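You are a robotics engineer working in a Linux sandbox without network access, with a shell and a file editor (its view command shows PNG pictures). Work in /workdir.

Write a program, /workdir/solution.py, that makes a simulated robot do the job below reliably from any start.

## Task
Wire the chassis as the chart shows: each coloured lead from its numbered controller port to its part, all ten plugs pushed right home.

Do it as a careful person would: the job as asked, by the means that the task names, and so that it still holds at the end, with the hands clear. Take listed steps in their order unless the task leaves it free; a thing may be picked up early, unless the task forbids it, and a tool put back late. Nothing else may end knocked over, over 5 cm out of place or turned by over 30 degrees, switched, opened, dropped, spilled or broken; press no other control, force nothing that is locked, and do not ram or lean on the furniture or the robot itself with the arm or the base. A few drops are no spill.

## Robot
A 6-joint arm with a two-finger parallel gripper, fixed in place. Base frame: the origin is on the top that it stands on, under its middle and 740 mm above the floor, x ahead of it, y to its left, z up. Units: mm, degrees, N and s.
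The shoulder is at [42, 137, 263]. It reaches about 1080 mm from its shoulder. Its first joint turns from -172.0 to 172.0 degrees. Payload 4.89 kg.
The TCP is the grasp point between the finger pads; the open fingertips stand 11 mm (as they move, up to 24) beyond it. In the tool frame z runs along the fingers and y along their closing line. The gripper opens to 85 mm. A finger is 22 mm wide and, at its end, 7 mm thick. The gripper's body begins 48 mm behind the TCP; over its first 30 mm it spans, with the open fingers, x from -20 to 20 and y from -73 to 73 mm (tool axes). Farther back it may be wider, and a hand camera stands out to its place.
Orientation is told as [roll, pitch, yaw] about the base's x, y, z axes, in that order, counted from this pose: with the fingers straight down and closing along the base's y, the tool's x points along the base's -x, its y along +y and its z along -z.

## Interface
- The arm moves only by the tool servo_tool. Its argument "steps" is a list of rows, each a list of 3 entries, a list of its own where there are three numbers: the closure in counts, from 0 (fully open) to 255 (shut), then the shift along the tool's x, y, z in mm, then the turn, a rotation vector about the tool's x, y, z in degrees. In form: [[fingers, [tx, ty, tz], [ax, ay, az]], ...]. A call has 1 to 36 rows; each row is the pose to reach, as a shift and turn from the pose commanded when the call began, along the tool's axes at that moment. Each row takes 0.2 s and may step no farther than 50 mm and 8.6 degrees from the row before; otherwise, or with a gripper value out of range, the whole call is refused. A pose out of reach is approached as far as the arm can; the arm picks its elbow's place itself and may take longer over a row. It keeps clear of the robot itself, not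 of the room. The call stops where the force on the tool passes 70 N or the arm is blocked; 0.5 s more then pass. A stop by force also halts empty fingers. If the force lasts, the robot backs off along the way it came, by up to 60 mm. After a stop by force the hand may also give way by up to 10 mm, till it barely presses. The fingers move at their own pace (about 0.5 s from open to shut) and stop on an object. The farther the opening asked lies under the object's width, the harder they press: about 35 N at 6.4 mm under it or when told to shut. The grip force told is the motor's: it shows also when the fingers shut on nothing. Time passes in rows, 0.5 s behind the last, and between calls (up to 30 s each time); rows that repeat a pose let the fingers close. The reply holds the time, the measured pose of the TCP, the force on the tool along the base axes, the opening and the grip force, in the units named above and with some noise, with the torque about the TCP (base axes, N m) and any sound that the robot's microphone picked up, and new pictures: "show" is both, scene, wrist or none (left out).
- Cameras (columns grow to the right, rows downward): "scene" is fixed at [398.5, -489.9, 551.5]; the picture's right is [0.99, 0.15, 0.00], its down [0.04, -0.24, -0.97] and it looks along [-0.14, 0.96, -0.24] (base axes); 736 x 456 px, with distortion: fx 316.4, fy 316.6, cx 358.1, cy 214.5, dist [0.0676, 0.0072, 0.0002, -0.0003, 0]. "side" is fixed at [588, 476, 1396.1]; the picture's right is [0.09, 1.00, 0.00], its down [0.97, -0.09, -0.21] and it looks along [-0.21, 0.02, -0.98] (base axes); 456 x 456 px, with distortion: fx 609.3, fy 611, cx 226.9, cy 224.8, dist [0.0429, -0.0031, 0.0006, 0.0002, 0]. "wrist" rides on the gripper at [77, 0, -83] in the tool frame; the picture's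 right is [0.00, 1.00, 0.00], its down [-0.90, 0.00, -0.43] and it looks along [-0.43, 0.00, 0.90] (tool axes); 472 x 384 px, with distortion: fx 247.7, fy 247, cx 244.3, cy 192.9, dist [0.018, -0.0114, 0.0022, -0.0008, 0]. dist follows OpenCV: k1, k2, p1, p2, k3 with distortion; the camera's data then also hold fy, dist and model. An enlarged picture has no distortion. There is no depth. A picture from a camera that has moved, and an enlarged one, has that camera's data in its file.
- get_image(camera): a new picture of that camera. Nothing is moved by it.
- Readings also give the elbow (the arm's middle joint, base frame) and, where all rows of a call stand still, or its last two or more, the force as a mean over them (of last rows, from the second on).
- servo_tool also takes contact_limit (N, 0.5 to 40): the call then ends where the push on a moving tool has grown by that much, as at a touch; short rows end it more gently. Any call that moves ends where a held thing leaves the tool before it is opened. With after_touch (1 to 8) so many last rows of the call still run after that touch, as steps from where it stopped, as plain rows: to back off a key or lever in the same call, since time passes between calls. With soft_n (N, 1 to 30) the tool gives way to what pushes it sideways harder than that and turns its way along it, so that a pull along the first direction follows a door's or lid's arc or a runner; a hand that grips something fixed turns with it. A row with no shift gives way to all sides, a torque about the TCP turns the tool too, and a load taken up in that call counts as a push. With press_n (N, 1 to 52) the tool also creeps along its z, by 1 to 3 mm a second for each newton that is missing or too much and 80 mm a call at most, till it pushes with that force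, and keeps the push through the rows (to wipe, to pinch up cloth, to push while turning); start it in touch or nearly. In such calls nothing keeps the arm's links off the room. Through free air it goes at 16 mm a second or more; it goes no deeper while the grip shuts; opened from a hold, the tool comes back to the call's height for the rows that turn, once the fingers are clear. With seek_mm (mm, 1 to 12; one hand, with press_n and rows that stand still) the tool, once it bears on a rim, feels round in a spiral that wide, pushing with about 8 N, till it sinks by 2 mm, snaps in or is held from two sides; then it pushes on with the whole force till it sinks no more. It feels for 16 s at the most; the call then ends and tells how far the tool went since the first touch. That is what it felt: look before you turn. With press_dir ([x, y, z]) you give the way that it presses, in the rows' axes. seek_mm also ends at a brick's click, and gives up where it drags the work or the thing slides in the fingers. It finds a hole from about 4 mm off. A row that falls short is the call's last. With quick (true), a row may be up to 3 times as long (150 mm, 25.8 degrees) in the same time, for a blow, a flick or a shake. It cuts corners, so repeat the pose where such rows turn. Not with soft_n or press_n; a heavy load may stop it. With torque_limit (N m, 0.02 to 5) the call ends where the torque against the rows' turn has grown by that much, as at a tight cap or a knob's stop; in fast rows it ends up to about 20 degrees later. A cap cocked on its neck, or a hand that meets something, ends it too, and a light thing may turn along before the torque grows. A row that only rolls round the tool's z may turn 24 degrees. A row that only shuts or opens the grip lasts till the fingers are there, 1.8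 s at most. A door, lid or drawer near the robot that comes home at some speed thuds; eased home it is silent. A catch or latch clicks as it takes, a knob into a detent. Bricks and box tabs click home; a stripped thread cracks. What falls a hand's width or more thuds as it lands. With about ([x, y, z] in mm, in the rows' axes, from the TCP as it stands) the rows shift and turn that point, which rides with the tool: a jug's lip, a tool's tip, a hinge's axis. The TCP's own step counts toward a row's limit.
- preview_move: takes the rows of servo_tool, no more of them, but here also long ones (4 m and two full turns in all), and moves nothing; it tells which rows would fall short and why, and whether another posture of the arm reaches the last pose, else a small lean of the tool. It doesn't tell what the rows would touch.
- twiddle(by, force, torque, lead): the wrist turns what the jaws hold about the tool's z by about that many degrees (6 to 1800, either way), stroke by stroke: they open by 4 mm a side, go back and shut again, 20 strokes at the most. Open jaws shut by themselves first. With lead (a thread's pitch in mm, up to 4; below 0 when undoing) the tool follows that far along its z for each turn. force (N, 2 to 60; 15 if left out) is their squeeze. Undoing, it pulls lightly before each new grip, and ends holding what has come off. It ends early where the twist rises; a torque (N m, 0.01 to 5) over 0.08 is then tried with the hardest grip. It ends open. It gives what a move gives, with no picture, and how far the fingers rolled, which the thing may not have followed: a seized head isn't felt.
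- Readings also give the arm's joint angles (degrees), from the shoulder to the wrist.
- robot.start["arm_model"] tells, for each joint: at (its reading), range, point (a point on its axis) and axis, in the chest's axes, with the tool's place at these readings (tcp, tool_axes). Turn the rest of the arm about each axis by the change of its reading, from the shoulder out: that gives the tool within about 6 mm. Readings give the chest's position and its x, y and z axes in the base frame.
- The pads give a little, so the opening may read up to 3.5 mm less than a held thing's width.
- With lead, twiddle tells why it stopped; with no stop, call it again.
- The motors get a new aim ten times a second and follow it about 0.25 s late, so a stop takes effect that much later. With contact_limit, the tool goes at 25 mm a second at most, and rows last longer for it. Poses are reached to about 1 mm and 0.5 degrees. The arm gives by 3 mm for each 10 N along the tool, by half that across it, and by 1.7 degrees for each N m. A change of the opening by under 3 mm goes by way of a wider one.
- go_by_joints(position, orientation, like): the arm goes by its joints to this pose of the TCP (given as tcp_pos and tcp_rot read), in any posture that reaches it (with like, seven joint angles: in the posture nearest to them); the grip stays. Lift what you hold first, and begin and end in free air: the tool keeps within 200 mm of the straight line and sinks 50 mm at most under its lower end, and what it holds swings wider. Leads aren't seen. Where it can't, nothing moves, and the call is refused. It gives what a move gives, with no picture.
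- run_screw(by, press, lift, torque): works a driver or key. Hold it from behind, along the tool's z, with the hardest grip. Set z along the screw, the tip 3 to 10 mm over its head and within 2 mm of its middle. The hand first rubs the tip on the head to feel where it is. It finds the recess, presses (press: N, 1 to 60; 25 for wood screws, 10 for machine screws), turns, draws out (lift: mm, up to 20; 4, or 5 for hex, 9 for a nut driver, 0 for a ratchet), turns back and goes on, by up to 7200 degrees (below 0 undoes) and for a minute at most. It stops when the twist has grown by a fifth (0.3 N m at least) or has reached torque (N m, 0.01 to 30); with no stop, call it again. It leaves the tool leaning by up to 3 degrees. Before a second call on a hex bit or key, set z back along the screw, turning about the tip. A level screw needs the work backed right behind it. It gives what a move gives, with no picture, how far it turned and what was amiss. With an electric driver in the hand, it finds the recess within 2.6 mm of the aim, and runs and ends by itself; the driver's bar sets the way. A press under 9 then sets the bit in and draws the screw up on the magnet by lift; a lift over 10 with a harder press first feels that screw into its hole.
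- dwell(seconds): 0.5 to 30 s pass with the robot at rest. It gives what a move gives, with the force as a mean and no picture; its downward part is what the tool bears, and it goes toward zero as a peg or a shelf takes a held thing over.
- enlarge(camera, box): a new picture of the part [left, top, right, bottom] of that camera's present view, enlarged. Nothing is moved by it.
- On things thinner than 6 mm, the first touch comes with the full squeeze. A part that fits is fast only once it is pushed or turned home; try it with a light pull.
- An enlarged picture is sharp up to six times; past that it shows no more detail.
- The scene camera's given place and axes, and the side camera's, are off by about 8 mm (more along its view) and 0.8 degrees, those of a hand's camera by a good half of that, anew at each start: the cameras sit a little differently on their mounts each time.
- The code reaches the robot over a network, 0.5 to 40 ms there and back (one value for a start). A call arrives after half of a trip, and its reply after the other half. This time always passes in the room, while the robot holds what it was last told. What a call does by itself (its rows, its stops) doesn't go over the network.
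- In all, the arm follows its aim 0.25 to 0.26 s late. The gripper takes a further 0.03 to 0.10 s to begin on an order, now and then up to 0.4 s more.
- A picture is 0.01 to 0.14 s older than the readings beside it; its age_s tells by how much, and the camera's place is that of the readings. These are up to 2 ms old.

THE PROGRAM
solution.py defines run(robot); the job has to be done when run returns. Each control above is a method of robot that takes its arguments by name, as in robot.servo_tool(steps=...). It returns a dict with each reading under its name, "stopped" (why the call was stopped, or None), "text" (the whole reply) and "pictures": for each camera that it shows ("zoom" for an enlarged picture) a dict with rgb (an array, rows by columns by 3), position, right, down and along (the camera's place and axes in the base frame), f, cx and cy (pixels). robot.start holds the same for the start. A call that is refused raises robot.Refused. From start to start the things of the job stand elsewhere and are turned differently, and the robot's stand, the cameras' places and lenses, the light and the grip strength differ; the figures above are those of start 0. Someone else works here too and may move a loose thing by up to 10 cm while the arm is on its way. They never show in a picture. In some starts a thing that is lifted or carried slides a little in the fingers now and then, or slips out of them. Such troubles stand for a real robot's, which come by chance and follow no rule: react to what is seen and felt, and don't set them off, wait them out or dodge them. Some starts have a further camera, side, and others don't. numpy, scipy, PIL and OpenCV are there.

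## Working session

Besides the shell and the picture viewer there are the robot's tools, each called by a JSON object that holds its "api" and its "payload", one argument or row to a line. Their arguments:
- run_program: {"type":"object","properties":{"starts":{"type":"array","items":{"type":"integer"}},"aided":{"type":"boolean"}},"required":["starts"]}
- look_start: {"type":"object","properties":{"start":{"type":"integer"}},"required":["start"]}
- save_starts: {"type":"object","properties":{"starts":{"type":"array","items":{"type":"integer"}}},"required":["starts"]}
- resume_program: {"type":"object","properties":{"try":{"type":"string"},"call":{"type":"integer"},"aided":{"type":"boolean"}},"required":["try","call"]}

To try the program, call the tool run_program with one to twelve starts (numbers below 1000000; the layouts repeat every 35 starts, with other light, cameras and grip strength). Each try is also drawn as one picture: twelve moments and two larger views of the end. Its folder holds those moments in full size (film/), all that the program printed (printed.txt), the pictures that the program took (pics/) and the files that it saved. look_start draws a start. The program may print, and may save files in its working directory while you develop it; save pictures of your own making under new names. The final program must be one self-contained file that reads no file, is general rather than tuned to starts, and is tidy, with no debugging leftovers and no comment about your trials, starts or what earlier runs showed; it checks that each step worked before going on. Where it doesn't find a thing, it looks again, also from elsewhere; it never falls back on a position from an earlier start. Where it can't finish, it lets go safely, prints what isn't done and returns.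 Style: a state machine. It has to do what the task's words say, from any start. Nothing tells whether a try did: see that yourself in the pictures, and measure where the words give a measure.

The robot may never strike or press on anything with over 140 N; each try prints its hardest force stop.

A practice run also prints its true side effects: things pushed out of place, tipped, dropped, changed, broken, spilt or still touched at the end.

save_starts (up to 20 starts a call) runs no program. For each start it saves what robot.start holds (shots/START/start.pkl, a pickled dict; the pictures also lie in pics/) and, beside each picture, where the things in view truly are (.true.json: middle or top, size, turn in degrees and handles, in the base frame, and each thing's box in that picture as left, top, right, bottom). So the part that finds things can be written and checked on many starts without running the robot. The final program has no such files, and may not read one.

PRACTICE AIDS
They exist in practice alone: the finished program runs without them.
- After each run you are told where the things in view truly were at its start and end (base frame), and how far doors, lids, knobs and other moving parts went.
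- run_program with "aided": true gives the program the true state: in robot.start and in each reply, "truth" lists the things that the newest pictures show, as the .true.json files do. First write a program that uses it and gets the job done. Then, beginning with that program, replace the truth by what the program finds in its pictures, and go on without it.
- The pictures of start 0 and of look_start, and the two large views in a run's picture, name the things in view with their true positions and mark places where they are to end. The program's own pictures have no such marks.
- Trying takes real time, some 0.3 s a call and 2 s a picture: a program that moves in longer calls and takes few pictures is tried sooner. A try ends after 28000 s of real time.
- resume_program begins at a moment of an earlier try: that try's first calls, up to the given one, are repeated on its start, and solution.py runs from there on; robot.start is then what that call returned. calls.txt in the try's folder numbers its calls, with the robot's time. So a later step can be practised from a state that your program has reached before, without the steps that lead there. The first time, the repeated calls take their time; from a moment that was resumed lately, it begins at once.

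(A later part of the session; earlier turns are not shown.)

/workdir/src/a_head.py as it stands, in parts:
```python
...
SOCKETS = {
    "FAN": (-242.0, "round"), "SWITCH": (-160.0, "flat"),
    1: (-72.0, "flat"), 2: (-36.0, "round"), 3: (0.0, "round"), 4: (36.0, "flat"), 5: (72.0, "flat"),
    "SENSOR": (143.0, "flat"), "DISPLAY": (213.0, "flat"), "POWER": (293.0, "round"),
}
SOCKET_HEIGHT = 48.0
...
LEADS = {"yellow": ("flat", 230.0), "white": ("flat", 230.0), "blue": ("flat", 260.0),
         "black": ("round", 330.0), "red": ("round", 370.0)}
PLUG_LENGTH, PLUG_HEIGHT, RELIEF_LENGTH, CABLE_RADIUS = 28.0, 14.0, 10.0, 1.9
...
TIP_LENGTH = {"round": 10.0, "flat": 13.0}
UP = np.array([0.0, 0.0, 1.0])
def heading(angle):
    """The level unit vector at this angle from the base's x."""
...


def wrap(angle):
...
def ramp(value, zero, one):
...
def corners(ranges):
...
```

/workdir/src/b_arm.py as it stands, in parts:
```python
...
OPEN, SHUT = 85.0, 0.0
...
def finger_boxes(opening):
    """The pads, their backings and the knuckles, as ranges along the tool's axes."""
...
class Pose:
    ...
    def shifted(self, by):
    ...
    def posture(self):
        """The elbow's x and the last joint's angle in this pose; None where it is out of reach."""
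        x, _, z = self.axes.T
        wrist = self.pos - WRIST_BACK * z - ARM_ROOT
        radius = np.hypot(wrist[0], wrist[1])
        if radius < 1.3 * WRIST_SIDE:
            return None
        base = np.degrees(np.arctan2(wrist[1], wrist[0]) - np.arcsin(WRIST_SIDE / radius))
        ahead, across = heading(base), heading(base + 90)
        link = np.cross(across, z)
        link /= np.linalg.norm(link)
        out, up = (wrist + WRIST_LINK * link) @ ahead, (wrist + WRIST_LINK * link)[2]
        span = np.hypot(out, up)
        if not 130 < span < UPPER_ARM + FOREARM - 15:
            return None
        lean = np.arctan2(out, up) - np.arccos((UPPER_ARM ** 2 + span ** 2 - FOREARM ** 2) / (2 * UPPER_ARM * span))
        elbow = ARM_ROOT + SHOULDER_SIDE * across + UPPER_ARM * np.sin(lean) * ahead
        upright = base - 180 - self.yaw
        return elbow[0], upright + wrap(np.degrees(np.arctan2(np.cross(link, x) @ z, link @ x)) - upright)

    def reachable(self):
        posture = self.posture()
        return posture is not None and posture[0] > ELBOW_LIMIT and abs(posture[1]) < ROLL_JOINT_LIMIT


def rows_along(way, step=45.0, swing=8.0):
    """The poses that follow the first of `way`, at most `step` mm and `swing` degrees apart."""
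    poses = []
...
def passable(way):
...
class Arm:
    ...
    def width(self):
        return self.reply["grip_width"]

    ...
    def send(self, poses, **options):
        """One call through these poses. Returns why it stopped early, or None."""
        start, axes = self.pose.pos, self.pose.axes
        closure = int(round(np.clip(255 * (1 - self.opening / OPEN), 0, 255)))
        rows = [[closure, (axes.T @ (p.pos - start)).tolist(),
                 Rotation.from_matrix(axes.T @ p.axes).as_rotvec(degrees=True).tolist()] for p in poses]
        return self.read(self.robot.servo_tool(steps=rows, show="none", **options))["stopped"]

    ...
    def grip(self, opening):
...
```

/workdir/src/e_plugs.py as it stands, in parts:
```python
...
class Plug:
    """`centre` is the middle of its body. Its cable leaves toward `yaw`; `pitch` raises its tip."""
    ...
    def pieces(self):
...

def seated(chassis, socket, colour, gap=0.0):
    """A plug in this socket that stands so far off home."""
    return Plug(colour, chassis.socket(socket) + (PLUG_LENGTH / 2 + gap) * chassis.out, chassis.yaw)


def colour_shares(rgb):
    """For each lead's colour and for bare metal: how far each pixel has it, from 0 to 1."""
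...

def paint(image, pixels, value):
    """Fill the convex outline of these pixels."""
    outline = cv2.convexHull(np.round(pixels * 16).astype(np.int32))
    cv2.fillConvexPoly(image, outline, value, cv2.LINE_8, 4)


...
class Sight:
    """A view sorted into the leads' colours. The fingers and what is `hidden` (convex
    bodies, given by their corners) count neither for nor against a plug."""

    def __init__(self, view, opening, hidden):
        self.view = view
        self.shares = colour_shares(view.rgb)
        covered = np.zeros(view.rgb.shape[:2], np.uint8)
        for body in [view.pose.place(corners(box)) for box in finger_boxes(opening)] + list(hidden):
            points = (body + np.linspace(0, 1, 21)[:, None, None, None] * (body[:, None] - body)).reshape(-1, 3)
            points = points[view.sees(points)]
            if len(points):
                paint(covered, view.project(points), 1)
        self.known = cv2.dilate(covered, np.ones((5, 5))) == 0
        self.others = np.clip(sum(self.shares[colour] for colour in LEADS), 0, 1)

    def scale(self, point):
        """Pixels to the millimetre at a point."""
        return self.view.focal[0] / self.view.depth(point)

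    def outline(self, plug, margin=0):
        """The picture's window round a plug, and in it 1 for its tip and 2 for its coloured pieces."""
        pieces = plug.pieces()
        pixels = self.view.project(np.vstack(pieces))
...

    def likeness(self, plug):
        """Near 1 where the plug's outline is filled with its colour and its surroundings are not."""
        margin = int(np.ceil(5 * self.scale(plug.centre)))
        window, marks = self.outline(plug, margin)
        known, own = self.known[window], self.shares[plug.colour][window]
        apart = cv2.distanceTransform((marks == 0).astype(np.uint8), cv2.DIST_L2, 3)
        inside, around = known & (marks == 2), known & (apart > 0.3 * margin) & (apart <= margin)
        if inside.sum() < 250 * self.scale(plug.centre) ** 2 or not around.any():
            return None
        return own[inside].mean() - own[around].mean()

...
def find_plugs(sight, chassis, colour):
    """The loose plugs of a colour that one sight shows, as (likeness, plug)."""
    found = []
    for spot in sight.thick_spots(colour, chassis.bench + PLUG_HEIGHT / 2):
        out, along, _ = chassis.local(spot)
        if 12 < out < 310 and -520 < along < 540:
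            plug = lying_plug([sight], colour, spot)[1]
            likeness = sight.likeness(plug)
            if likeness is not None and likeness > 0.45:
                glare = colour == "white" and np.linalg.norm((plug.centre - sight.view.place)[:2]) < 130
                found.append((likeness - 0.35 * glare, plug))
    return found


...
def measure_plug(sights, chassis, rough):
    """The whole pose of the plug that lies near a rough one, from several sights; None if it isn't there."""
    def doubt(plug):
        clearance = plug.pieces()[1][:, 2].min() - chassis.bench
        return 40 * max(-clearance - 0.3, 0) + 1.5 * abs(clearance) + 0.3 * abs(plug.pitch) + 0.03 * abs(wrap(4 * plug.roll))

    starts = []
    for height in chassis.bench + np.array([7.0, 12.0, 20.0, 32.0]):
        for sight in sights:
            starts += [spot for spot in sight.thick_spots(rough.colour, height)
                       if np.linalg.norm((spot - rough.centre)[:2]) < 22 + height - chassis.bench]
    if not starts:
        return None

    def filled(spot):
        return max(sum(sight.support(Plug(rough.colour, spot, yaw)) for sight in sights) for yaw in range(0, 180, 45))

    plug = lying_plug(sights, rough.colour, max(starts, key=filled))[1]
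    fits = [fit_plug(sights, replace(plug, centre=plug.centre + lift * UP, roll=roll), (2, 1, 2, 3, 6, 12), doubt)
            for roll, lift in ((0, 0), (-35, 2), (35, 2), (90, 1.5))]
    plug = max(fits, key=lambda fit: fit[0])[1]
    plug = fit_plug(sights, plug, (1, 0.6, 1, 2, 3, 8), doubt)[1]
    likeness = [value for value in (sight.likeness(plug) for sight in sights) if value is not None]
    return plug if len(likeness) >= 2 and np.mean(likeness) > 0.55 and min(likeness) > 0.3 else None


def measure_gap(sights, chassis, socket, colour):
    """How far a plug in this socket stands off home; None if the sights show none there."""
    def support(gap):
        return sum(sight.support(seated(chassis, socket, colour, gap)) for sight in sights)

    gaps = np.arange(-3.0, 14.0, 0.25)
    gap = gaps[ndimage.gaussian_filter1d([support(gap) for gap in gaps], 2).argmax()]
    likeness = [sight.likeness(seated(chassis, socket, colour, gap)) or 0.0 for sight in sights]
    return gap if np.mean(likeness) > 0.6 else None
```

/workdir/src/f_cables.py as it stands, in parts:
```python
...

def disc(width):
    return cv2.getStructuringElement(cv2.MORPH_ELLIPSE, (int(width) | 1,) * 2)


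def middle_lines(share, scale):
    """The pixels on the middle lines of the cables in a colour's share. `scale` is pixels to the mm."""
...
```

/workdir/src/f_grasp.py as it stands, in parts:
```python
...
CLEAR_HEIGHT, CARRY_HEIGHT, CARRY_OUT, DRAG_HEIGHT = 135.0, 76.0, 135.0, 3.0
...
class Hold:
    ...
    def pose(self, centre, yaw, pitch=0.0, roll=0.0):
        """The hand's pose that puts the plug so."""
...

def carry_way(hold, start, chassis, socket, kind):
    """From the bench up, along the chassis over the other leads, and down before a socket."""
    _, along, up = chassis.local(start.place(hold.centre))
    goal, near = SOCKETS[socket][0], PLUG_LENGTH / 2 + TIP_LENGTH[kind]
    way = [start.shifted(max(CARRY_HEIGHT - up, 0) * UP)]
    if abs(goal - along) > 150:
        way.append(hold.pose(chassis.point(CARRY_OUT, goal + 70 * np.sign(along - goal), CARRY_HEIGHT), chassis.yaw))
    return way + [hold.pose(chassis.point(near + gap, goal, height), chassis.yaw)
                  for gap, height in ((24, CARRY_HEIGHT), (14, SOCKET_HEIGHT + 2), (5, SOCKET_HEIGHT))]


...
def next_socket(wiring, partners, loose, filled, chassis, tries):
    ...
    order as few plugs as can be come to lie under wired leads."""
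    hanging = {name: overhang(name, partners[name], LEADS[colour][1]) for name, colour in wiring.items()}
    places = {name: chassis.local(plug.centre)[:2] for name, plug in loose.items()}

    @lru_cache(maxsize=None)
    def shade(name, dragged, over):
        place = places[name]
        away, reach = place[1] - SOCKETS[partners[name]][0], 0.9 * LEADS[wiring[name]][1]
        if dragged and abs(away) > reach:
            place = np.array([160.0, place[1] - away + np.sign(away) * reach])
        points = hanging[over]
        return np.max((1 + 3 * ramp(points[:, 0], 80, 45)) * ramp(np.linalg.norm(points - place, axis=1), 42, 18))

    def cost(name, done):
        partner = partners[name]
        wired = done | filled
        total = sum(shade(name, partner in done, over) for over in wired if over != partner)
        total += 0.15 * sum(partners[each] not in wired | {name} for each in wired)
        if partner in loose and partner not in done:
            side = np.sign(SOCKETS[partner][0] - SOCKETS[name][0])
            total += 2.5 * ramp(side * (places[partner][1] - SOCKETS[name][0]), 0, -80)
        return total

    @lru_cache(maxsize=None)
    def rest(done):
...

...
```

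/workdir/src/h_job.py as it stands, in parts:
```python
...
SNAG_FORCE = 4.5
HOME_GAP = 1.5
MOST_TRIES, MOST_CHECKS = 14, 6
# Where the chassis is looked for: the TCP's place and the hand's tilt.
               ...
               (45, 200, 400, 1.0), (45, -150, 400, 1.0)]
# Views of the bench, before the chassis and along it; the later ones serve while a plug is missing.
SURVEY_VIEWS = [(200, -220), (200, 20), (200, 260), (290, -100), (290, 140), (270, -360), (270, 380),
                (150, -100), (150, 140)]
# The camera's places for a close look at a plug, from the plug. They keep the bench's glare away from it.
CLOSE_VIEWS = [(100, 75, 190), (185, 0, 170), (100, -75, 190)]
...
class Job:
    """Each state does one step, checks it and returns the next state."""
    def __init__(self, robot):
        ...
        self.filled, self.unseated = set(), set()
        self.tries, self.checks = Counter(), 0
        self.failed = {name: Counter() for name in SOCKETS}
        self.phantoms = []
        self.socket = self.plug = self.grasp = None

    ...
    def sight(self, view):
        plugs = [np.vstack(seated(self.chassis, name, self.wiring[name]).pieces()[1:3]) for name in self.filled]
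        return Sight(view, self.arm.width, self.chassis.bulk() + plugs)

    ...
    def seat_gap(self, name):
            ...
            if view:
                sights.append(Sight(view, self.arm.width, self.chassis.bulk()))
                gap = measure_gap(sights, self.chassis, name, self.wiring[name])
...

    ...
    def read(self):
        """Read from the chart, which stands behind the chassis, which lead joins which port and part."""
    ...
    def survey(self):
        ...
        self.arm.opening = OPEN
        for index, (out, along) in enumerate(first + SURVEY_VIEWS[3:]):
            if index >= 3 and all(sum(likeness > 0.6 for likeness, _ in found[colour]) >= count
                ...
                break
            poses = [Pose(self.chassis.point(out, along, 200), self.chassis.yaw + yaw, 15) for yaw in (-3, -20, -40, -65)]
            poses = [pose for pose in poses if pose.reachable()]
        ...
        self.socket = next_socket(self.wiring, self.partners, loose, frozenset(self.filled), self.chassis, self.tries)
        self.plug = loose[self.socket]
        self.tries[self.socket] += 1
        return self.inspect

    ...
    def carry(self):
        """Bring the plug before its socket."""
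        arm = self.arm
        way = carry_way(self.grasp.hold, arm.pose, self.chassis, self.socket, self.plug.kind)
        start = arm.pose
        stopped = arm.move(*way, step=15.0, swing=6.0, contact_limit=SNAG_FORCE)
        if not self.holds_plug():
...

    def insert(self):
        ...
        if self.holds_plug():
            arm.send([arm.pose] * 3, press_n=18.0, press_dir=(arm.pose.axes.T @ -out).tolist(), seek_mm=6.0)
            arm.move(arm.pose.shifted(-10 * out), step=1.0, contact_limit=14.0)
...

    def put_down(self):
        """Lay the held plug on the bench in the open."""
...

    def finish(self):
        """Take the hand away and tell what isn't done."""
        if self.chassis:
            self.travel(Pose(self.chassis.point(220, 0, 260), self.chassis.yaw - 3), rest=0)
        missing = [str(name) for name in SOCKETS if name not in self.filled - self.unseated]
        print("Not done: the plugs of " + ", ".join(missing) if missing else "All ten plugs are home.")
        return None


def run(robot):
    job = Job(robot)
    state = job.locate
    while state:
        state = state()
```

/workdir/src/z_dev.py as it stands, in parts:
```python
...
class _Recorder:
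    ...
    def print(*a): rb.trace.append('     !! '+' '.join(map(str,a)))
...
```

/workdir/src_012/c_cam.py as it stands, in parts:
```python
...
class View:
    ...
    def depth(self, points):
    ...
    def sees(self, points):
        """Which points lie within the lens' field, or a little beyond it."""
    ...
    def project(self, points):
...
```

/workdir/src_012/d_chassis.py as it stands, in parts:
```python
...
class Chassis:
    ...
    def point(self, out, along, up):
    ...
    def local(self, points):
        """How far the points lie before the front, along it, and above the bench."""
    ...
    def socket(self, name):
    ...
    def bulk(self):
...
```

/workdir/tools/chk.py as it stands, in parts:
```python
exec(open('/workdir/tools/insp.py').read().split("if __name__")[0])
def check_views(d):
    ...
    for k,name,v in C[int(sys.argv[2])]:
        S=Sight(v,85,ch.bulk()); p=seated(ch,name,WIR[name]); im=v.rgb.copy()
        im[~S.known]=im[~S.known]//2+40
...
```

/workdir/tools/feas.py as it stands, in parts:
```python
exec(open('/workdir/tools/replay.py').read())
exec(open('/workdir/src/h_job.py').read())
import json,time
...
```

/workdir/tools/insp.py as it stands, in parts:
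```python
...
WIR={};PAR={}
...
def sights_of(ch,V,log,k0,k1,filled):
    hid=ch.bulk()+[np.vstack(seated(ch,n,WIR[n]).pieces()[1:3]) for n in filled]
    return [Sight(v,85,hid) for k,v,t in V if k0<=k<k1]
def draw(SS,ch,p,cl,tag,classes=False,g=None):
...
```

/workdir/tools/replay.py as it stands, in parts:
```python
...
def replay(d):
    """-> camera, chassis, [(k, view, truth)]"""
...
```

```bash
cd /workdir && cp -r src src_015 && python - <<'EOF'
import re
def sub(path, old, new, count=1):
    s=open(path).read(); assert s.count(old)>=1,(path,old); assert count!=1 or s.count(old)==1,(path,old,s.count(old)); open(path,'w').write(s.replace(old,new))
P='src/e_plugs.py'
sub(P,'''    def likeness(self, plug):
        """Near 1 where the plug's outline is filled with its colour and its surroundings are not."""''','''    def likeness(self, plug, least=250.0):
        """Near 1 where the plug's outline is filled with its colour and its surroundings are not;
        None if less than `least` square millimetres of it are in view."""''')
sub(P,'inside.sum() < 250 * self','inside.sum() < least * self')
sub(P,'sight.likeness(seated(chassis, socket, colour, gap)) or 0.0','sight.likeness(seated(chassis, socket, colour, gap), 120.0) or 0.0')
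sub(P,'if 12 < out < 310 and','if 12 < out < 280 and')
sub(P,'''    """A view sorted into the leads' colours. The fingers and what is `hidden` (convex
    bodies, given by their corners) count neither for nor against a plug."""

    def __init__(self, view, opening, hidden):
        self.view = view
        self.shares = colour_shares(view.rgb)
        covered = np.zeros(view.rgb.shape[:2], np.uint8)
        for body in [view.pose.place(corners(box)) for box in finger_boxes(opening)] + list(hidden):
            points = (body + np.linspace(0, 1, 21)[:, None, None, None] * (body[:, None] - body)).reshape(-1, 3)
            points = points[view.sees(points)]
            if len(points):
                paint(covered, view.project(points), 1)
        self.known = cv2.dilate(covered, np.ones((5, 5))) == 0
        self.others = np.clip(sum(self.shares[colour] for colour in LEADS), 0, 1)
''','''    """A view sorted into the leads' colours. The fingers, the chassis and the plugs that are `wired`
    count neither for nor against a loose plug."""

    def __init__(self, view, opening, chassis, wired=()):
        self.view = view
        self.shares = colour_shares(view.rgb)
        self.others = np.clip(sum(self.shares[colour] for colour in LEADS), 0, 1)
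        self.known = ~self.cover([view.pose.place(corners(box)) for box in finger_boxes(opening)] + chassis.bulk())
        for plug in wired:
            foreign = (self.others - self.shares[plug.colour] > 0.5).astype(np.uint8)
            on_top = cv2.morphologyEx(foreign, cv2.MORPH_OPEN, disc(6 * abs(self.scale(plug.centre)) + 1)) > 0
            self.known &= on_top | ~self.cover([np.vstack(plug.pieces()[1:3])])

    def cover(self, bodies):
        """The pixels of these convex bodies, which are given by their corners."""
        covered = np.zeros(self.view.rgb.shape[:2], np.uint8)
        for body in bodies:
            points = (body + np.linspace(0, 1, 21)[:, None, None, None] * (body[:, None] - body)).reshape(-1, 3)
            points = points[self.view.sees(points)]
            if len(points):
                paint(covered, self.view.project(points), 1)
        return cv2.dilate(covered, np.ones((5, 5))) > 0
''')
sub(P,'''        return self.view.focal[0] / self.view.depth(point)''','''        return self.view.focal[0] / np.maximum(self.view.depth(point), 60.0)''')
sub(P,'6 * abs(self.scale(plug.centre)) + 1','6 * self.scale(plug.centre)')
sub(P,'''def paint(image''','''def disc(width):
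    return cv2.getStructuringElement(cv2.MORPH_ELLIPSE, (int(width) | 1,) * 2)


def paint(image''')
sub('src/f_cables.py','''def disc(width):
    return cv2.getStructuringElement(cv2.MORPH_ELLIPSE, (int(width) | 1,) * 2)


''','')
sub(P,'''        return 40 * max(-clearance - 0.3, 0) + 1.5 * abs(clearance) + 0.3 * abs(plug.pitch) + 0.03 * abs(wrap(4 * plug.roll))
''','''        return (40 * max(-clearance - 0.3, 0) + 1.5 * min(abs(clearance), 15) + 0.3 * abs(plug.pitch)
                + 0.03 * abs(wrap(4 * plug.roll)))
''')
sub(P,'np.array([7.0, 12.0, 20.0, 32.0])','np.array([7.0, 12.0, 20.0, 32.0, 45.0, 58.0])')

G='src/f_grasp.py'
sub(G,'''def carry_way(hold, start, chassis, socket, kind):
    """From the bench up, along the chassis over the other leads, and down before a socket."""
    _, along, up = chassis.local(start.place(hold.centre))
    goal, near = SOCKETS[socket][0], PLUG_LENGTH / 2 + TIP_LENGTH[kind]
    way = [start.shifted(max(CARRY_HEIGHT - up, 0) * UP)]
    if abs(goal - along) > 150:
        way.append(hold.pose(chassis.point(CARRY_OUT, goal + 70 * np.sign(along - goal), CARRY_HEIGHT), chassis.yaw))
    return way + [hold.pose(chassis.point(near + gap, goal, height), chassis.yaw)
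                  for gap, height in ((24, CARRY_HEIGHT), (14, SOCKET_HEIGHT + 2), (5, SOCKET_HEIGHT))]
''','''def carry_way(hold, start, chassis, socket, kind, height=CARRY_HEIGHT):
    """From the bench up to a height, along the chassis over the other leads, and down before a socket."""
    _, along, up = chassis.local(start.place(hold.centre))
    goal, near = SOCKETS[socket][0], PLUG_LENGTH / 2 + TIP_LENGTH[kind]
    way = [start.shifted(max(height - up, 0) * UP)]
    if abs(goal - along) > 150:
        way.append(hold.pose(chassis.point(CARRY_OUT, goal + 70 * np.sign(along - goal), height), chassis.yaw))
    return way + [hold.pose(chassis.point(near + gap, goal, level), chassis.yaw)
                  for gap, level in ((24, CARRY_HEIGHT), (14, SOCKET_HEIGHT + 2), (5, SOCKET_HEIGHT))]


def trails(plug, chassis, socket):
    """Whether this plug would be dragged along the bench when its lead's other end goes to a socket."""
    return np.linalg.norm(plug.centre - chassis.socket(socket)) > LEADS[plug.colour][1] + 60
''')
sub(G,'''    @lru_cache(maxsize=None)
    def shade(name, dragged, over):
        place = places[name]
        away, reach = place[1] - SOCKETS[partners[name]][0], 0.9 * LEADS[wiring[name]][1]
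        if dragged and abs(away) > reach:
            place = np.array([160.0, place[1] - away + np.sign(away) * reach])
        points = hanging[over]
        return np.max((1 + 3 * ramp(points[:, 0], 80, 45)) * ramp(np.linalg.norm(points - place, axis=1), 42, 18))

    def cost(name, done):
        partner = partners[name]
        wired = done | filled
        total = sum(shade(name, partner in done, over) for over in wired if over != partner)
        total += 0.15 * sum(partners[each] not in wired | {name} for each in wired)
        if partner in loose and partner not in done:
            side = np.sign(SOCKETS[partner][0] - SOCKETS[name][0])
            total += 2.5 * ramp(side * (places[partner][1] - SOCKETS[name][0]), 0, -80)
        return total
''','''    lifted = {name for name, plug in loose.items() if trails(plug, chassis, partners[name])}

    @lru_cache(maxsize=None)
    def shade(name, over):
        points = hanging[over]
        apart = np.linalg.norm(points - places[name], axis=1)
        return np.max((1 + 3 * ramp(points[:, 0], 80, 45)) * ramp(apart, 42, 18))

    @lru_cache(maxsize=None)
    def penned(name, over):
        out, along = (hanging[over] - places[name]).T
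        return np.max(ramp(np.abs(along), 35, 15) * ramp(out, -35, -10))

    def cost(name, done):
        partner, wired = partners[name], done | filled
        total = 0.15 * sum(partners[each] not in wired | {name} for each in wired)
        if not (name in lifted and partner in done):
            total += sum(shade(name, over) + 0.3 * penned(name, over) for over in wired - {partner})
        if partner in loose and partner not in done:
            side = np.sign(SOCKETS[partner][0] - SOCKETS[name][0])
            total += 2.5 * ramp(side * (places[partner][1] - SOCKETS[name][0]), 0, -80)
            if partner in lifted:
                total += 2 * sum(max(penned(name, over), penned(partner, over)) for over in wired)
        return total
''')
sub(G,'''for name, plug in loose.items()}

    lifted''','''for name, plug in loose.items()}
    lifted''')

J='src/h_job.py'
sub(J,'''        plugs = [np.vstack(seated(self.chassis, name, self.wiring[name]).pieces()[1:3]) for name in self.filled]
        return Sight(view, self.arm.width, self.chassis.bulk() + plugs)''','''        wired = [seated(self.chassis, name, self.wiring[name]) for name in self.filled]
        return Sight(view, self.arm.width, self.chassis, wired)''')
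sub(J,'Sight(view, self.arm.width, self.chassis.bulk())','Sight(view, self.arm.width, self.chassis)')
sub(J,'self.socket = self.plug = self.grasp = None','self.socket = self.plug = self.other_end = self.grasp = None')
sub(J,'''        self.plug = loose[self.socket]
''','''        self.plug, self.other_end = loose[self.socket], loose.get(self.partners[self.socket])
''')
sub(J,'''        """Bring the plug before its socket."""
        arm = self.arm
        way = carry_way(self.grasp.hold, arm.pose, self.chassis, self.socket, self.plug.kind)
        start = arm.pose
''','''        """Bring the plug before its socket. A lead that would trail through the others is lifted whole."""
        arm, start = self.arm, self.arm.pose
        way = carry_way(self.grasp.hold, start, self.chassis, self.socket, self.plug.kind)
        if self.other_end and trails(self.other_end, self.chassis, self.socket):
            height = LEADS[self.plug.colour][1] + 50
            high = carry_way(self.grasp.hold, start, self.chassis, self.socket, self.plug.kind, height)
            way = high if passable([start] + high) else way
''')
sub('tools/insp.py','''    hid=ch.bulk()+[np.vstack(seated(ch,n,WIR[n]).pieces()[1:3]) for n in filled]
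    return [Sight(v,85,hid) for''','''    hid=[seated(ch,n,WIR[n]) for n in filled]
    return [Sight(v,85,ch,hid) for''')
sub('tools/chk.py','Sight(v,85,ch.bulk())','Sight(v,85,ch)')
EOF
./build.sh && for s in 30 0 13 17; do python tools/chk.py 013_start$s 0 | awk '{printf "%s:%s ",$2,$5}'; echo; done; python tools/insp.py 013_start1:547 013_start17:367 013_start13:254 013_start0:80
```

```text
1554 solution.py
FAN:0.5 SWITCH:0.5 1:0.5 2:0.0 2:0.0 3:-0.25 4:-0.25 4:-0.5 5:-0.5 SENSOR:-0.5 DISPLAY:-0.75 POWER:-0.75 POWER:-0.75 
FAN:-0.75 FAN:-1.25 SWITCH:0.25 1:0.0 2:-0.25 2:-0.25 3:0.25 4:0.25 5:0.25 SENSOR:0.25 DISPLAY:0.25 POWER:0.25 POWER:0.0 
FAN:-0.75 FAN:-0.75 SWITCH:0.0 1:0.75 2:None 2:None 3:0.25 3:0.75 4:0.5 5:0.25 SENSOR:0.5 DISPLAY:0.5 POWER:0.5 
FAN:None FAN:-1.0 SWITCH:-0.25 1:0.5 2:-0.5 2:0.0 3:None 3:None 4:0.0 5:0.0 SENSOR:-0.25 DISPLAY:0.0 POWER:0.25 POWER:0.0 
013_start1:547 white [272. 458.  50.] -119 6 -16 ((-25, 1.8, 0, 0), False, array([  8., -37.,   0.]), 29) 1.3 0.8s
013_start17:367 white [280. 427.  13.] 67 -20 14 ((15, 1.8, 0, -14), True, array([12.,  2.,  0.]), 26) 0.8 0.9s
013_start13:254 red [266. 469.   7.] -41 -1 0 ((35, 4.8, 24, 0), False, array([51., 17.,  0.]), 21) 0.7 1.0s
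013_start0:80 red [278. 459.   7.] 2 0 1 ((15, 1.8, 0, 0), True, array([0., 0., 0.]), 21) 0.3 1.4s
```

View /workdir/view/m.png

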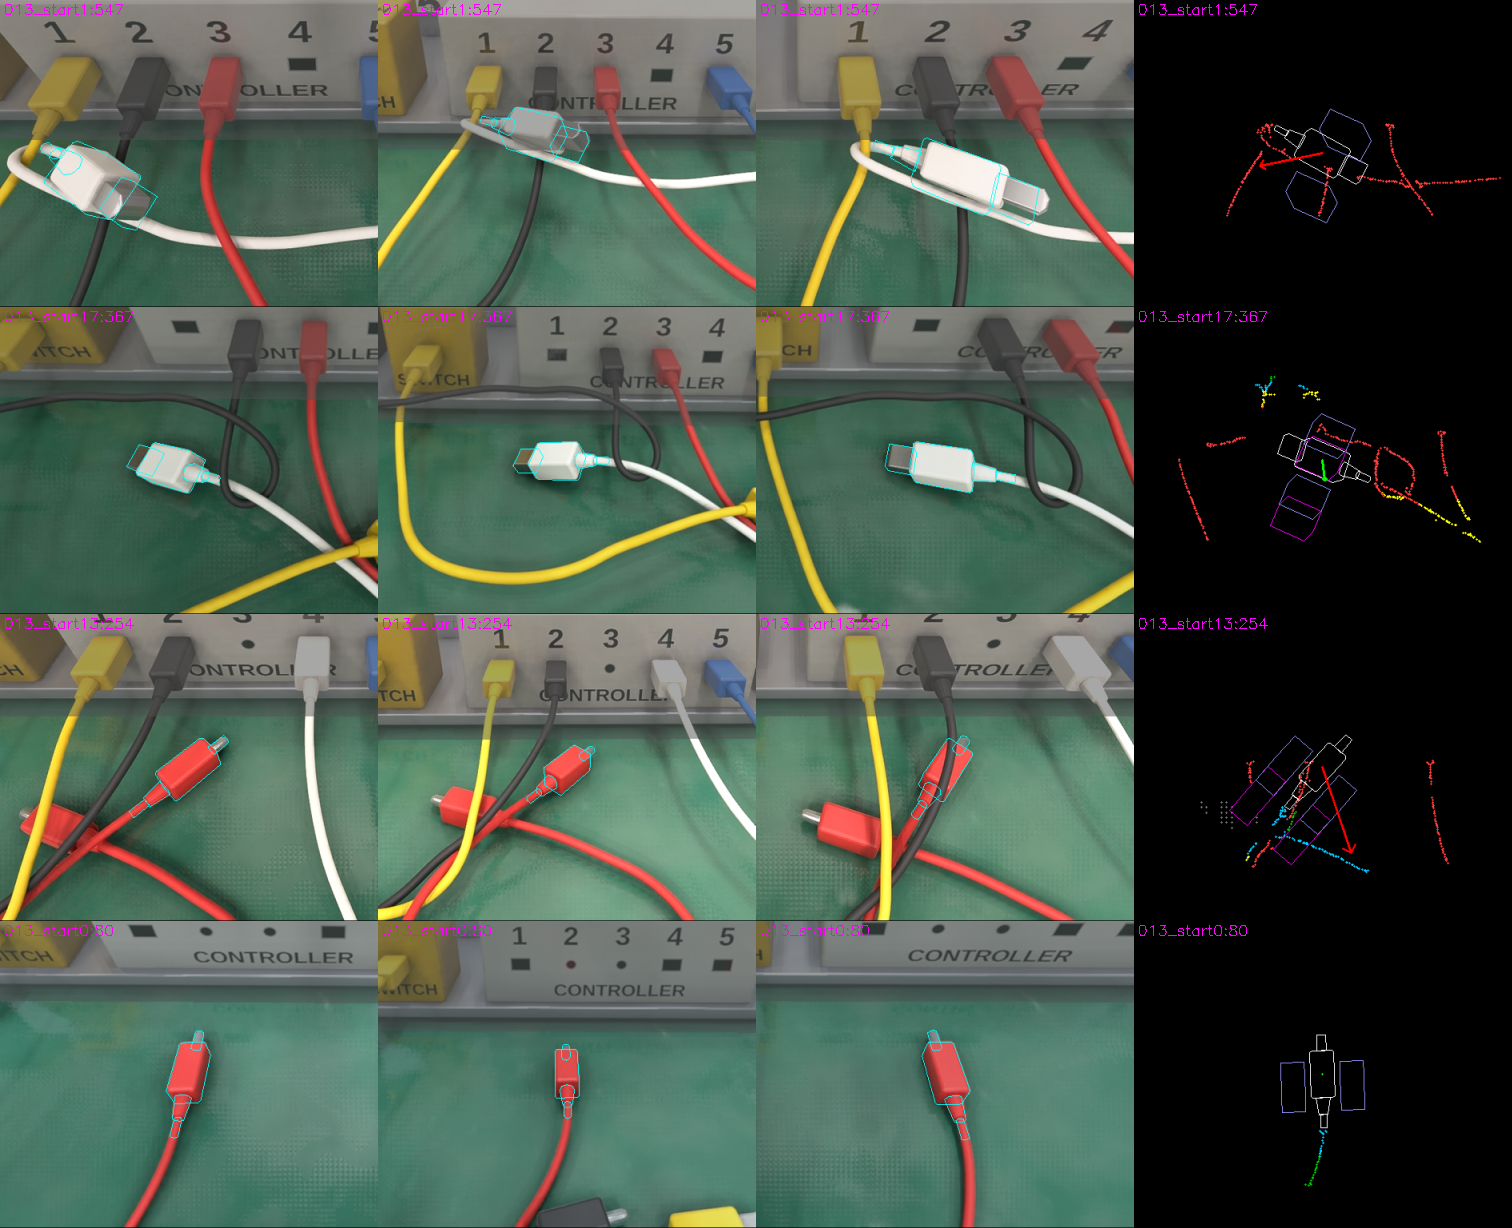

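```bash
cd /workdir && python tools/chk.py 013_start13 0 && cp view/m.png view/a.png && python tools/chk.py 013_start17 0 && python -c "
import cv2,numpy as np
a=cv2.imread('view/a.png');b=cv2.imread('view/m.png');cv2.imwrite('view/m.png',np.vstack([a[:538],b[:538]]))"
```

```text
424 FAN 242 None -0.75
426 FAN 263 0.8392825 -0.75
429 SWITCH 270 0.74197614 0.0
431 1 264 0.71369433 0.75
433 2 255 0.5629556 None
435 2 250 None None
437 3 245 None 0.25
439 3 256 0.7923833 0.75
441 4 270 0.8991613 0.5
443 5 271 0.8871209 0.25
445 SENSOR 272 0.91694725 0.5
447 DISPLAY 277 0.90919924 0.5
449 POWER 245 None 0.5
425 FAN 252 0.53532994 None
427 FAN 257 0.6381134 -1.0
430 SWITCH 269 0.85666454 -0.25
432 1 268 0.8404931 0.5
434 2 249 None -0.5
436 2 259 0.7644597 0.0
438 3 248 None None
440 3 251 0.46781677 None
442 4 277 0.66964036 0.0
444 5 272 0.7820154 0.0
446 SENSOR 271 0.7755657 -0.25
448 DISPLAY 273 0.9008956 0.0
450 POWER 245 None 0.25
452 POWER 254 0.85170776 0.0
```

View /workdir/view/m.png

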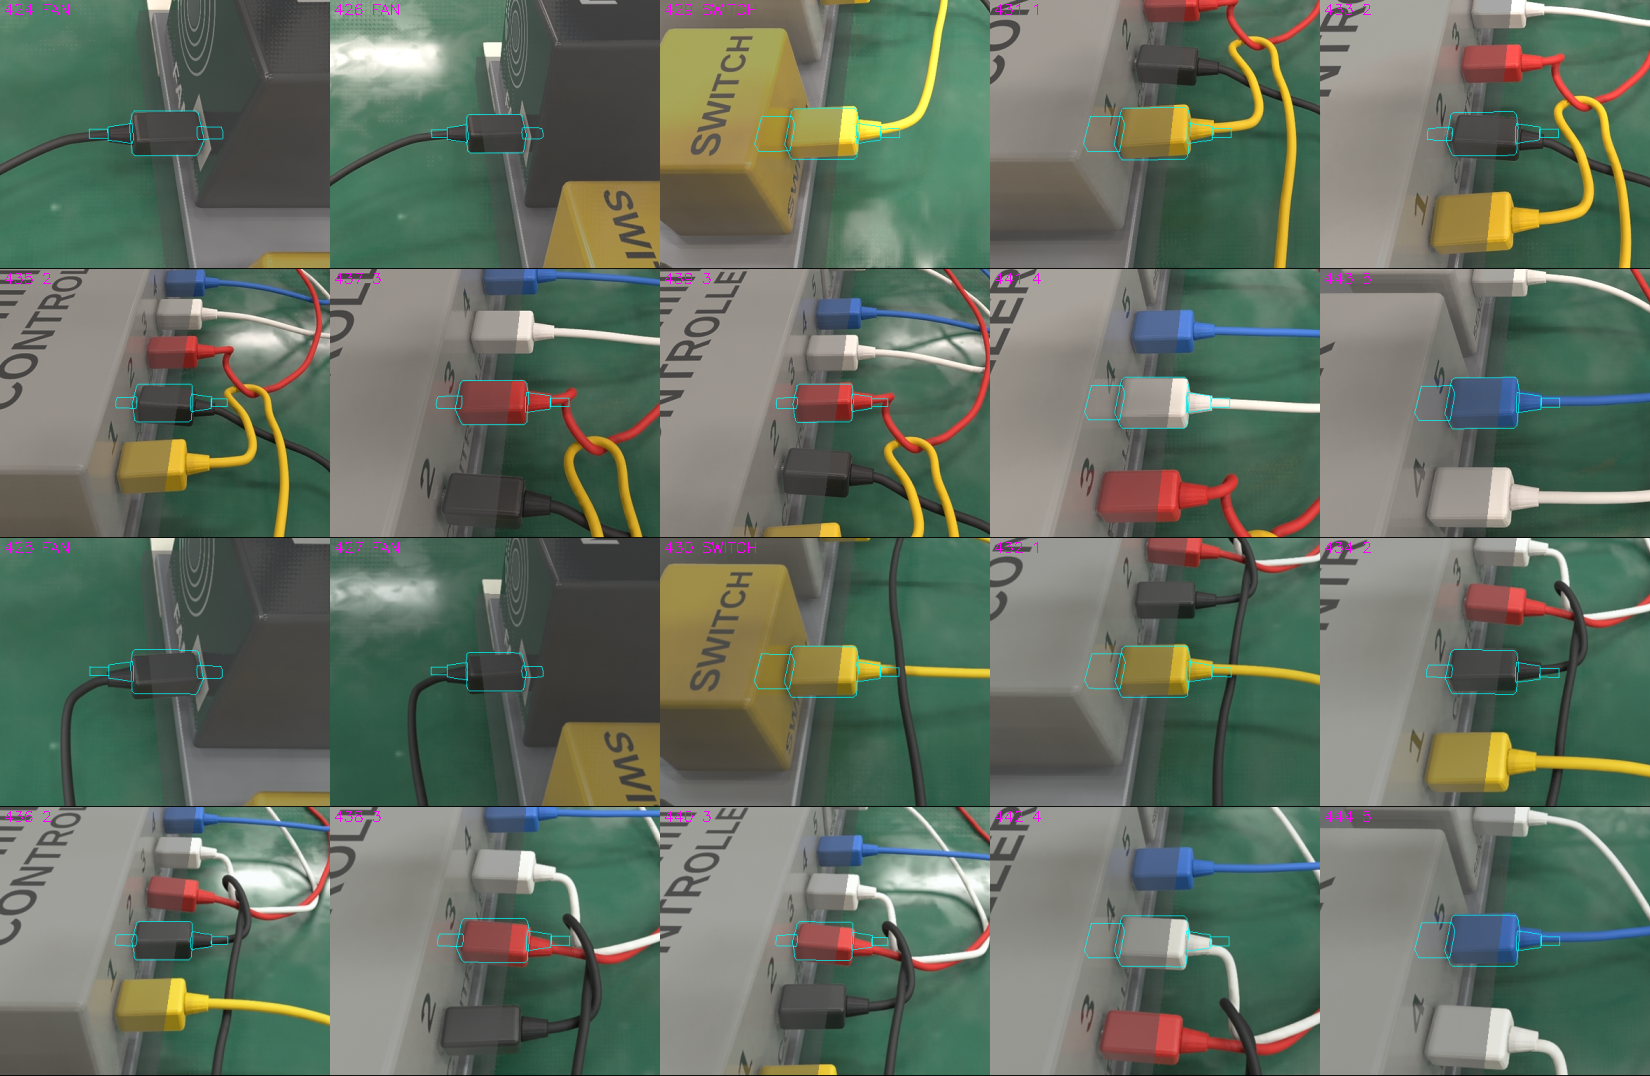

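```bash
cd /workdir && cat > tools/ed.py <<'EOF'
def sub(path, old, new, count=1):
    s=open(path).read(); assert s.count(old)>=1,(path,old); assert count!=1 or s.count(old)==1,(path,old,s.count(old)); open(path,'w').write(s.replace(old,new))
A,B,C,D,P,F,G,K,J=['/workdir/src/'+n for n in('a_head.py','b_arm.py','c_cam.py','d_chassis.py','e_plugs.py','f_cables.py','f_grasp.py','g_chart.py','h_job.py')]
EOF
python - <<'EOF'
exec(open('/workdir/tools/ed.py').read())
sub(P,'''def seated(chassis, socket, colour, gap=0.0):
    """A plug in this socket that stands so far off home."""
    return Plug(colour, chassis.socket(socket) + (PLUG_LENGTH / 2 + gap) * chassis.out, chassis.yaw)
''','''def seated(chassis, socket, colour, gap=0.0, skew=0.0):
    """A plug in this socket that stands so far off home, and is pulled so many degrees aside."""
    yaw = chassis.yaw + skew
    return Plug(colour, chassis.socket(socket) + (PLUG_LENGTH / 2 + gap) * heading(yaw), yaw)
''')
s=open(P).read(); i=s.index('def measure_gap')
open(P,'w').write(s[:i]+'''def measure_gap(sights, chassis, socket, colour):
    """How far a plug in this socket stands off home; None if the sights show none there."""
    gaps, skews = np.arange(-3.0, 14.0, 0.25), (-7, -3.5, 0, 3.5, 7)
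    plugs = [[seated(chassis, socket, colour, gap, skew) for gap in gaps] for skew in skews]
    support = ndimage.gaussian_filter1d([[sum(sight.support(plug) for sight in sights) for plug in row] for row in plugs], 2)
    row, column = np.unravel_index(support.argmax(), support.shape)
    likeness = [sight.likeness(plugs[row][column], 120.0) or 0.0 for sight in sights]
    return gaps[column] if np.mean(likeness) > 0.5 else None


''')
sub(J,'HOME_GAP = 1.5','HOME_GAP = 2.0')
sub(J,'MOST_TRIES, MOST_CHECKS = 14, 6','MOST_TRIES, MOST_CHECKS, MOST_REFUSALS = 14, 6, 8')
sub(J,'''# Views of the bench, before the chassis and along it; the later ones serve while a plug is missing.
SURVEY_VIEWS = [(200, -220), (200, 20), (200, 260), (290, -100), (290, 140), (270, -360), (270, 380),
                (150, -100), (150, 140)]
''','''# Views of the bench, before the chassis and along it, and the hand's yaw. The later ones serve while a
# plug is missing.
SURVEY_VIEWS = [(200, -220, -3), (200, 20, -3), (200, 260, -3), (290, 140, -3), (290, -100, -3), (40, -120, -90),
                (40, 20, -90), (40, 160, -90), (270, 380, -3), (150, 140, -3), (150, -100, -3), (40, -180, -270),
                (270, -360, -3)]
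''')
sub(J,'''for index, (out, along) in enumerate(first''','''for index, (out, along, yaw) in enumerate(first''')
sub(J,'''self.chassis.yaw + yaw, 15) for yaw in (-3, -20, -40, -65)]''','''self.chassis.yaw + yaw - less, 15)
                     for less in (0, 17, 37, 62)]''')
sub(J,'''        self.tries, self.checks = Counter(), 0
''','''        self.tries, self.checks, self.refusals = Counter(), 0, 0
''')
sub(J,'''    def finish(self):''','''    def recover(self):
        """After a refused call: lay down what is held, and begin again from what can be seen."""
        if self.arm.opening == SHUT:
            self.put_down()
        return self.survey if self.wiring else self.read if self.chassis else self.locate

    def finish(self):''')
sub(J,'''        missing = [str(name) for name in SOCKETS if name not in self.filled - self.unseated]
        print("Not done: the plugs of " + ", ".join(missing) if missing else "All ten plugs are home.")
        return None


def run(robot):
    job = Job(robot)
    state = job.locate
    while state:
        state = state()
''','''        return None

    def run(self):
        """Go from state to state, and tell at the end what isn't done."""
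        state = self.locate
        while state:
            try:
                state = state()
            except self.arm.robot.Refused as refusal:
                print(f"A call was refused: {refusal}")
                self.refusals += 1
                state = self.recover if self.refusals < MOST_REFUSALS else None
        if self.arm.opening == SHUT:
            self.arm.grip(OPEN / 2)
        missing = [str(name) for name in SOCKETS if name not in self.filled - self.unseated]
        print("Not done: the plugs of " + ", ".join(missing) if missing else "All ten plugs are home.")


def run(robot):
    Job(robot).run()
''')
sub(J,'''        """Take the hand away and tell what isn't done."""''','''        """Take the hand away."""''')
EOF
./build.sh && for s in 30 0 13 17; do python tools/chk.py 013_start$s 0 | awk '{printf "%s:%s ",$2,$5}'; echo; done
```

```text
1573 solution.py
FAN:0.5 SWITCH:0.5 1:0.5 2:0.0 2:-0.25 3:-0.25 4:-0.25 4:-0.5 5:-0.5 SENSOR:-0.5 DISPLAY:-0.75 POWER:-0.75 POWER:-0.75 
FAN:-0.75 FAN:-1.25 SWITCH:0.25 1:0.0 2:-0.25 2:-0.5 3:0.25 4:0.0 5:0.25 SENSOR:0.25 DISPLAY:0.25 POWER:0.25 POWER:0.0 
FAN:-0.75 FAN:-0.75 SWITCH:0.25 1:1.25 2:1.75 2:1.5 3:0.25 3:0.75 4:0.5 5:0.25 SENSOR:0.5 DISPLAY:0.5 POWER:1.25 
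FAN:0.5 FAN:-0.5 SWITCH:-0.25 1:0.25 2:0.0 2:0.0 3:0.5 3:0.5 4:0.25 5:0.0 SENSOR:0.25 DISPLAY:0.0 POWER:0.25 POWER:0.0 
```

```bash
cd /workdir && python - <<'EOF'
exec(open('/workdir/tools/chk.py').read().split("if __name__")[0].replace("exec(open('/workdir/tools/insp.py').read().split(\"","exec(open('/workdir/tools/insp.py').read().split(\"if __name__\")[0])#") if False else open('/workdir/tools/insp.py').read().split("if __name__")[0])
for d in ('013_start13','013_start0','013_start17','013_start30'):
    cam,ch,V,log=replay('runs/'+d)
    T={}
    for k,v,t in V[-40:]:
        for x in t or []:
            if x['name'].endswith('plug'):
                n=min(SOCKETS,key=lambda n:np.linalg.norm(ch.socket(n)-x['centre'])); T[n]=x
    print(d,ch.origin,ch.yaw)
    print('  ',[(n,T[n]['centre'],T[n]['yaw']) for n in SOCKETS if n in T])
    if d=='013_start13':
        ims=[cv2.resize(v.rgb[::-1,::-1][110:290,120:360],None,fx=2,fy=2,interpolation=cv2.INTER_CUBIC) for k,v,t in V if k in(433,431,449)]
        cv2.imwrite('view/m.png',np.hstack(ims)[...,::-1])
EOF
```

```text
013_start13 [215.05 498.18  47.86] 0.025595194145060972
   [('FAN', [230.0, 256.0, 48.0], 91.0), ('SWITCH', [228.0, 339.0, 48.0], 93.0), (1, [228.0, 427.0, 48.0], 93.0), (2, [231.0, 461.0, 47.0], 87.0), (3, [229.0, 498.0, 49.0], 133.0), (4, [228.0, 534.0, 48.0], 89.0), (5, [228.0, 570.0, 48.0], 91.0), ('SENSOR', [228.0, 641.0, 48.0], 90.0), ('DISPLAY', [228.0, 711.0, 48.0], 89.0), ('POWER', [230.0, 790.0, 48.0], -93.0)]
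013_start0 [214.   498.11  47.81] 0.06529527567834743
   [('FAN', [228.0, 256.0, 48.0], 90.0), ('SWITCH', [227.0, 338.0, 48.0], 90.0), (1, [227.0, 426.0, 49.0], 90.0), (2, [229.0, 462.0, 49.0], 89.0), (3, [228.0, 498.0, 47.0], 90.0), (4, [227.0, 534.0, 49.0], 90.0), (5, [227.0, 570.0, 48.0], 91.0), ('SENSOR', [226.0, 641.0, 49.0], 90.0), ('DISPLAY', [226.0, 711.0, 49.0], 89.0), ('POWER', [228.0, 790.0, 49.0], 88.0)]
013_start17 [214.91 497.75  47.86] 0.04052065955173568
   [('FAN', [230.0, 257.0, 48.0], 95.0), ('SWITCH', [228.0, 338.0, 48.0], 92.0), (1, [228.0, 426.0, 49.0], 90.0), (2, [230.0, 463.0, 47.0], 93.0), (3, [230.0, 497.0, 46.0], 88.0), (4, [228.0, 533.0, 49.0], 86.0), (5, [228.0, 570.0, 49.0], 91.0), ('SENSOR', [228.0, 640.0, 48.0], 87.0), ('DISPLAY', [227.0, 711.0, 48.0], 90.0), ('POWER', [229.0, 791.0, 49.0], 90.0)]
013_start30 [215.25 498.14  47.78] -0.12894720639044058
   [('FAN', [230.0, 256.0, 49.0], 90.0), ('SWITCH', [228.0, 338.0, 49.0], 91.0), (1, [228.0, 426.0, 49.0], 90.0), (2, [230.0, 462.0, 49.0], 90.0), (3, [229.0, 498.0, 49.0], 90.0), (4, [228.0, 534.0, 49.0], 90.0), (5, [228.0, 570.0, 49.0], 90.0), ('SENSOR', [228.0, 641.0, 48.0], 89.0), ('DISPLAY', [228.0, 711.0, 49.0], 89.0), ('POWER', [229.0, 791.0, 49.0], 89.0)]
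```

View /workdir/view/m.png

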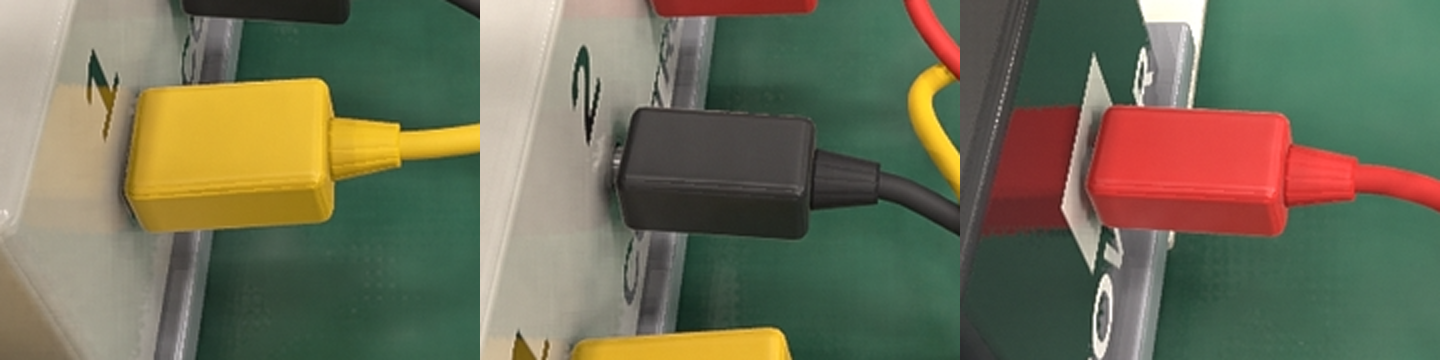

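```bash
cd /workdir && python - <<'EOF'
exec(open('/workdir/tools/insp.py').read().split("if __name__")[0])
cam,ch,V,log=replay('runs/013_start13')
for k in range(62,79):
    n,kw,r=log[k]
    if n=='servo_tool': print(k,{a:b for a,b in kw.items() if a not in('steps','show','press_dir')},len(kw['steps']),r['tcp_pos'],r['force'],r['grip_width'],(r['stopped'] or '')[:60],[l for l in r['text'].split('\n') if l.startswith('heard')])
prev=None
for k,v,t in V:
    for x in t or []:
        if x['name']=='black plug' and abs(x['centre'][1]-462)<6 and x['centre'][0]<240:
            c=(x['centre'],x['yaw'],x['tilt'])
            if c!=prev: print(k,c)
            prev=c
EOF
```

```text
62 {} 3 [287.1, 368.8, 27.0] [-0.2, 0.6, 0.2] 13.9  []
63 {'contact_limit': 4.5} 15 [251.6, 462.6, 67.9] [-0.2, -0.1, 1.6] 13.9  []
64 {} 1 [251.8, 462.6, 67.8] [-0.4, 0.3, -0.5] 13.9  []
65 {} 1 [250.8, 462.0, 67.7] [-0.7, 0.0, -0.5] 13.9  []
66 {} 1 [250.9, 462.1, 68.8] [-0.1, 0.0, 0.4] 13.9  []
67 {'contact_limit': 4.0} 12 [246.0, 461.5, 68.2] [0.6, 1.0, 0.6] 13.9 stopped in row 4: the force on the tool changed by as much a []
68 {'press_n': 18.0, 'seek_mm': 6.0} 3 [235.9, 462.3, 69.4] [0.8, -0.8, -0.1] 13.9 stopped in row 3: it sank and bears again, or is held from t ['heard: snap']
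69 {'contact_limit': 14.0} 10 [235.9, 462.1, 69.5] [2.7, 0.0, -0.9] 13.9 stopped in row 6: the force on the tool changed by as much a []
70 {'contact_limit': 2.5} 8 [236.0, 462.2, 69.4] [0.7, -0.8, -1.1] 13.9 stopped in row 3: the force on the tool changed by as much a []
71 {} 3 [235.9, 462.2, 69.4] [0.4, 0.0, -0.1] 20.0  []
72 {'contact_limit': 4.5} 4 [240.6, 462.8, 106.9] [0.9, -0.9, -0.3] 20.0  []
73 {} 8 [415.1, 275.1, 198.0] [0.3, 0.0, 1.0] 85.2  []
75 {} 7 [415.6, 521.2, 200.0] [-0.4, 0.3, -0.3] 85.2  []
77 {} 7 [414.9, 760.0, 201.2] [-0.1, 0.2, 0.3] 85.2  []
74 ([230.0, 462.0, 49.0], 90.0, 87)
133 ([230.0, 462.0, 49.0], 90.0, 88)
293 ([230.0, 462.0, 49.0], 91.0, 87)
323 ([231.0, 461.0, 48.0], 87.0, 90)
350 ([231.0, 461.0, 47.0], 86.0, 92)
373 ([231.0, 461.0, 47.0], 87.0, 92)
424 ([231.0, 461.0, 47.0], 87.0, 93)
```

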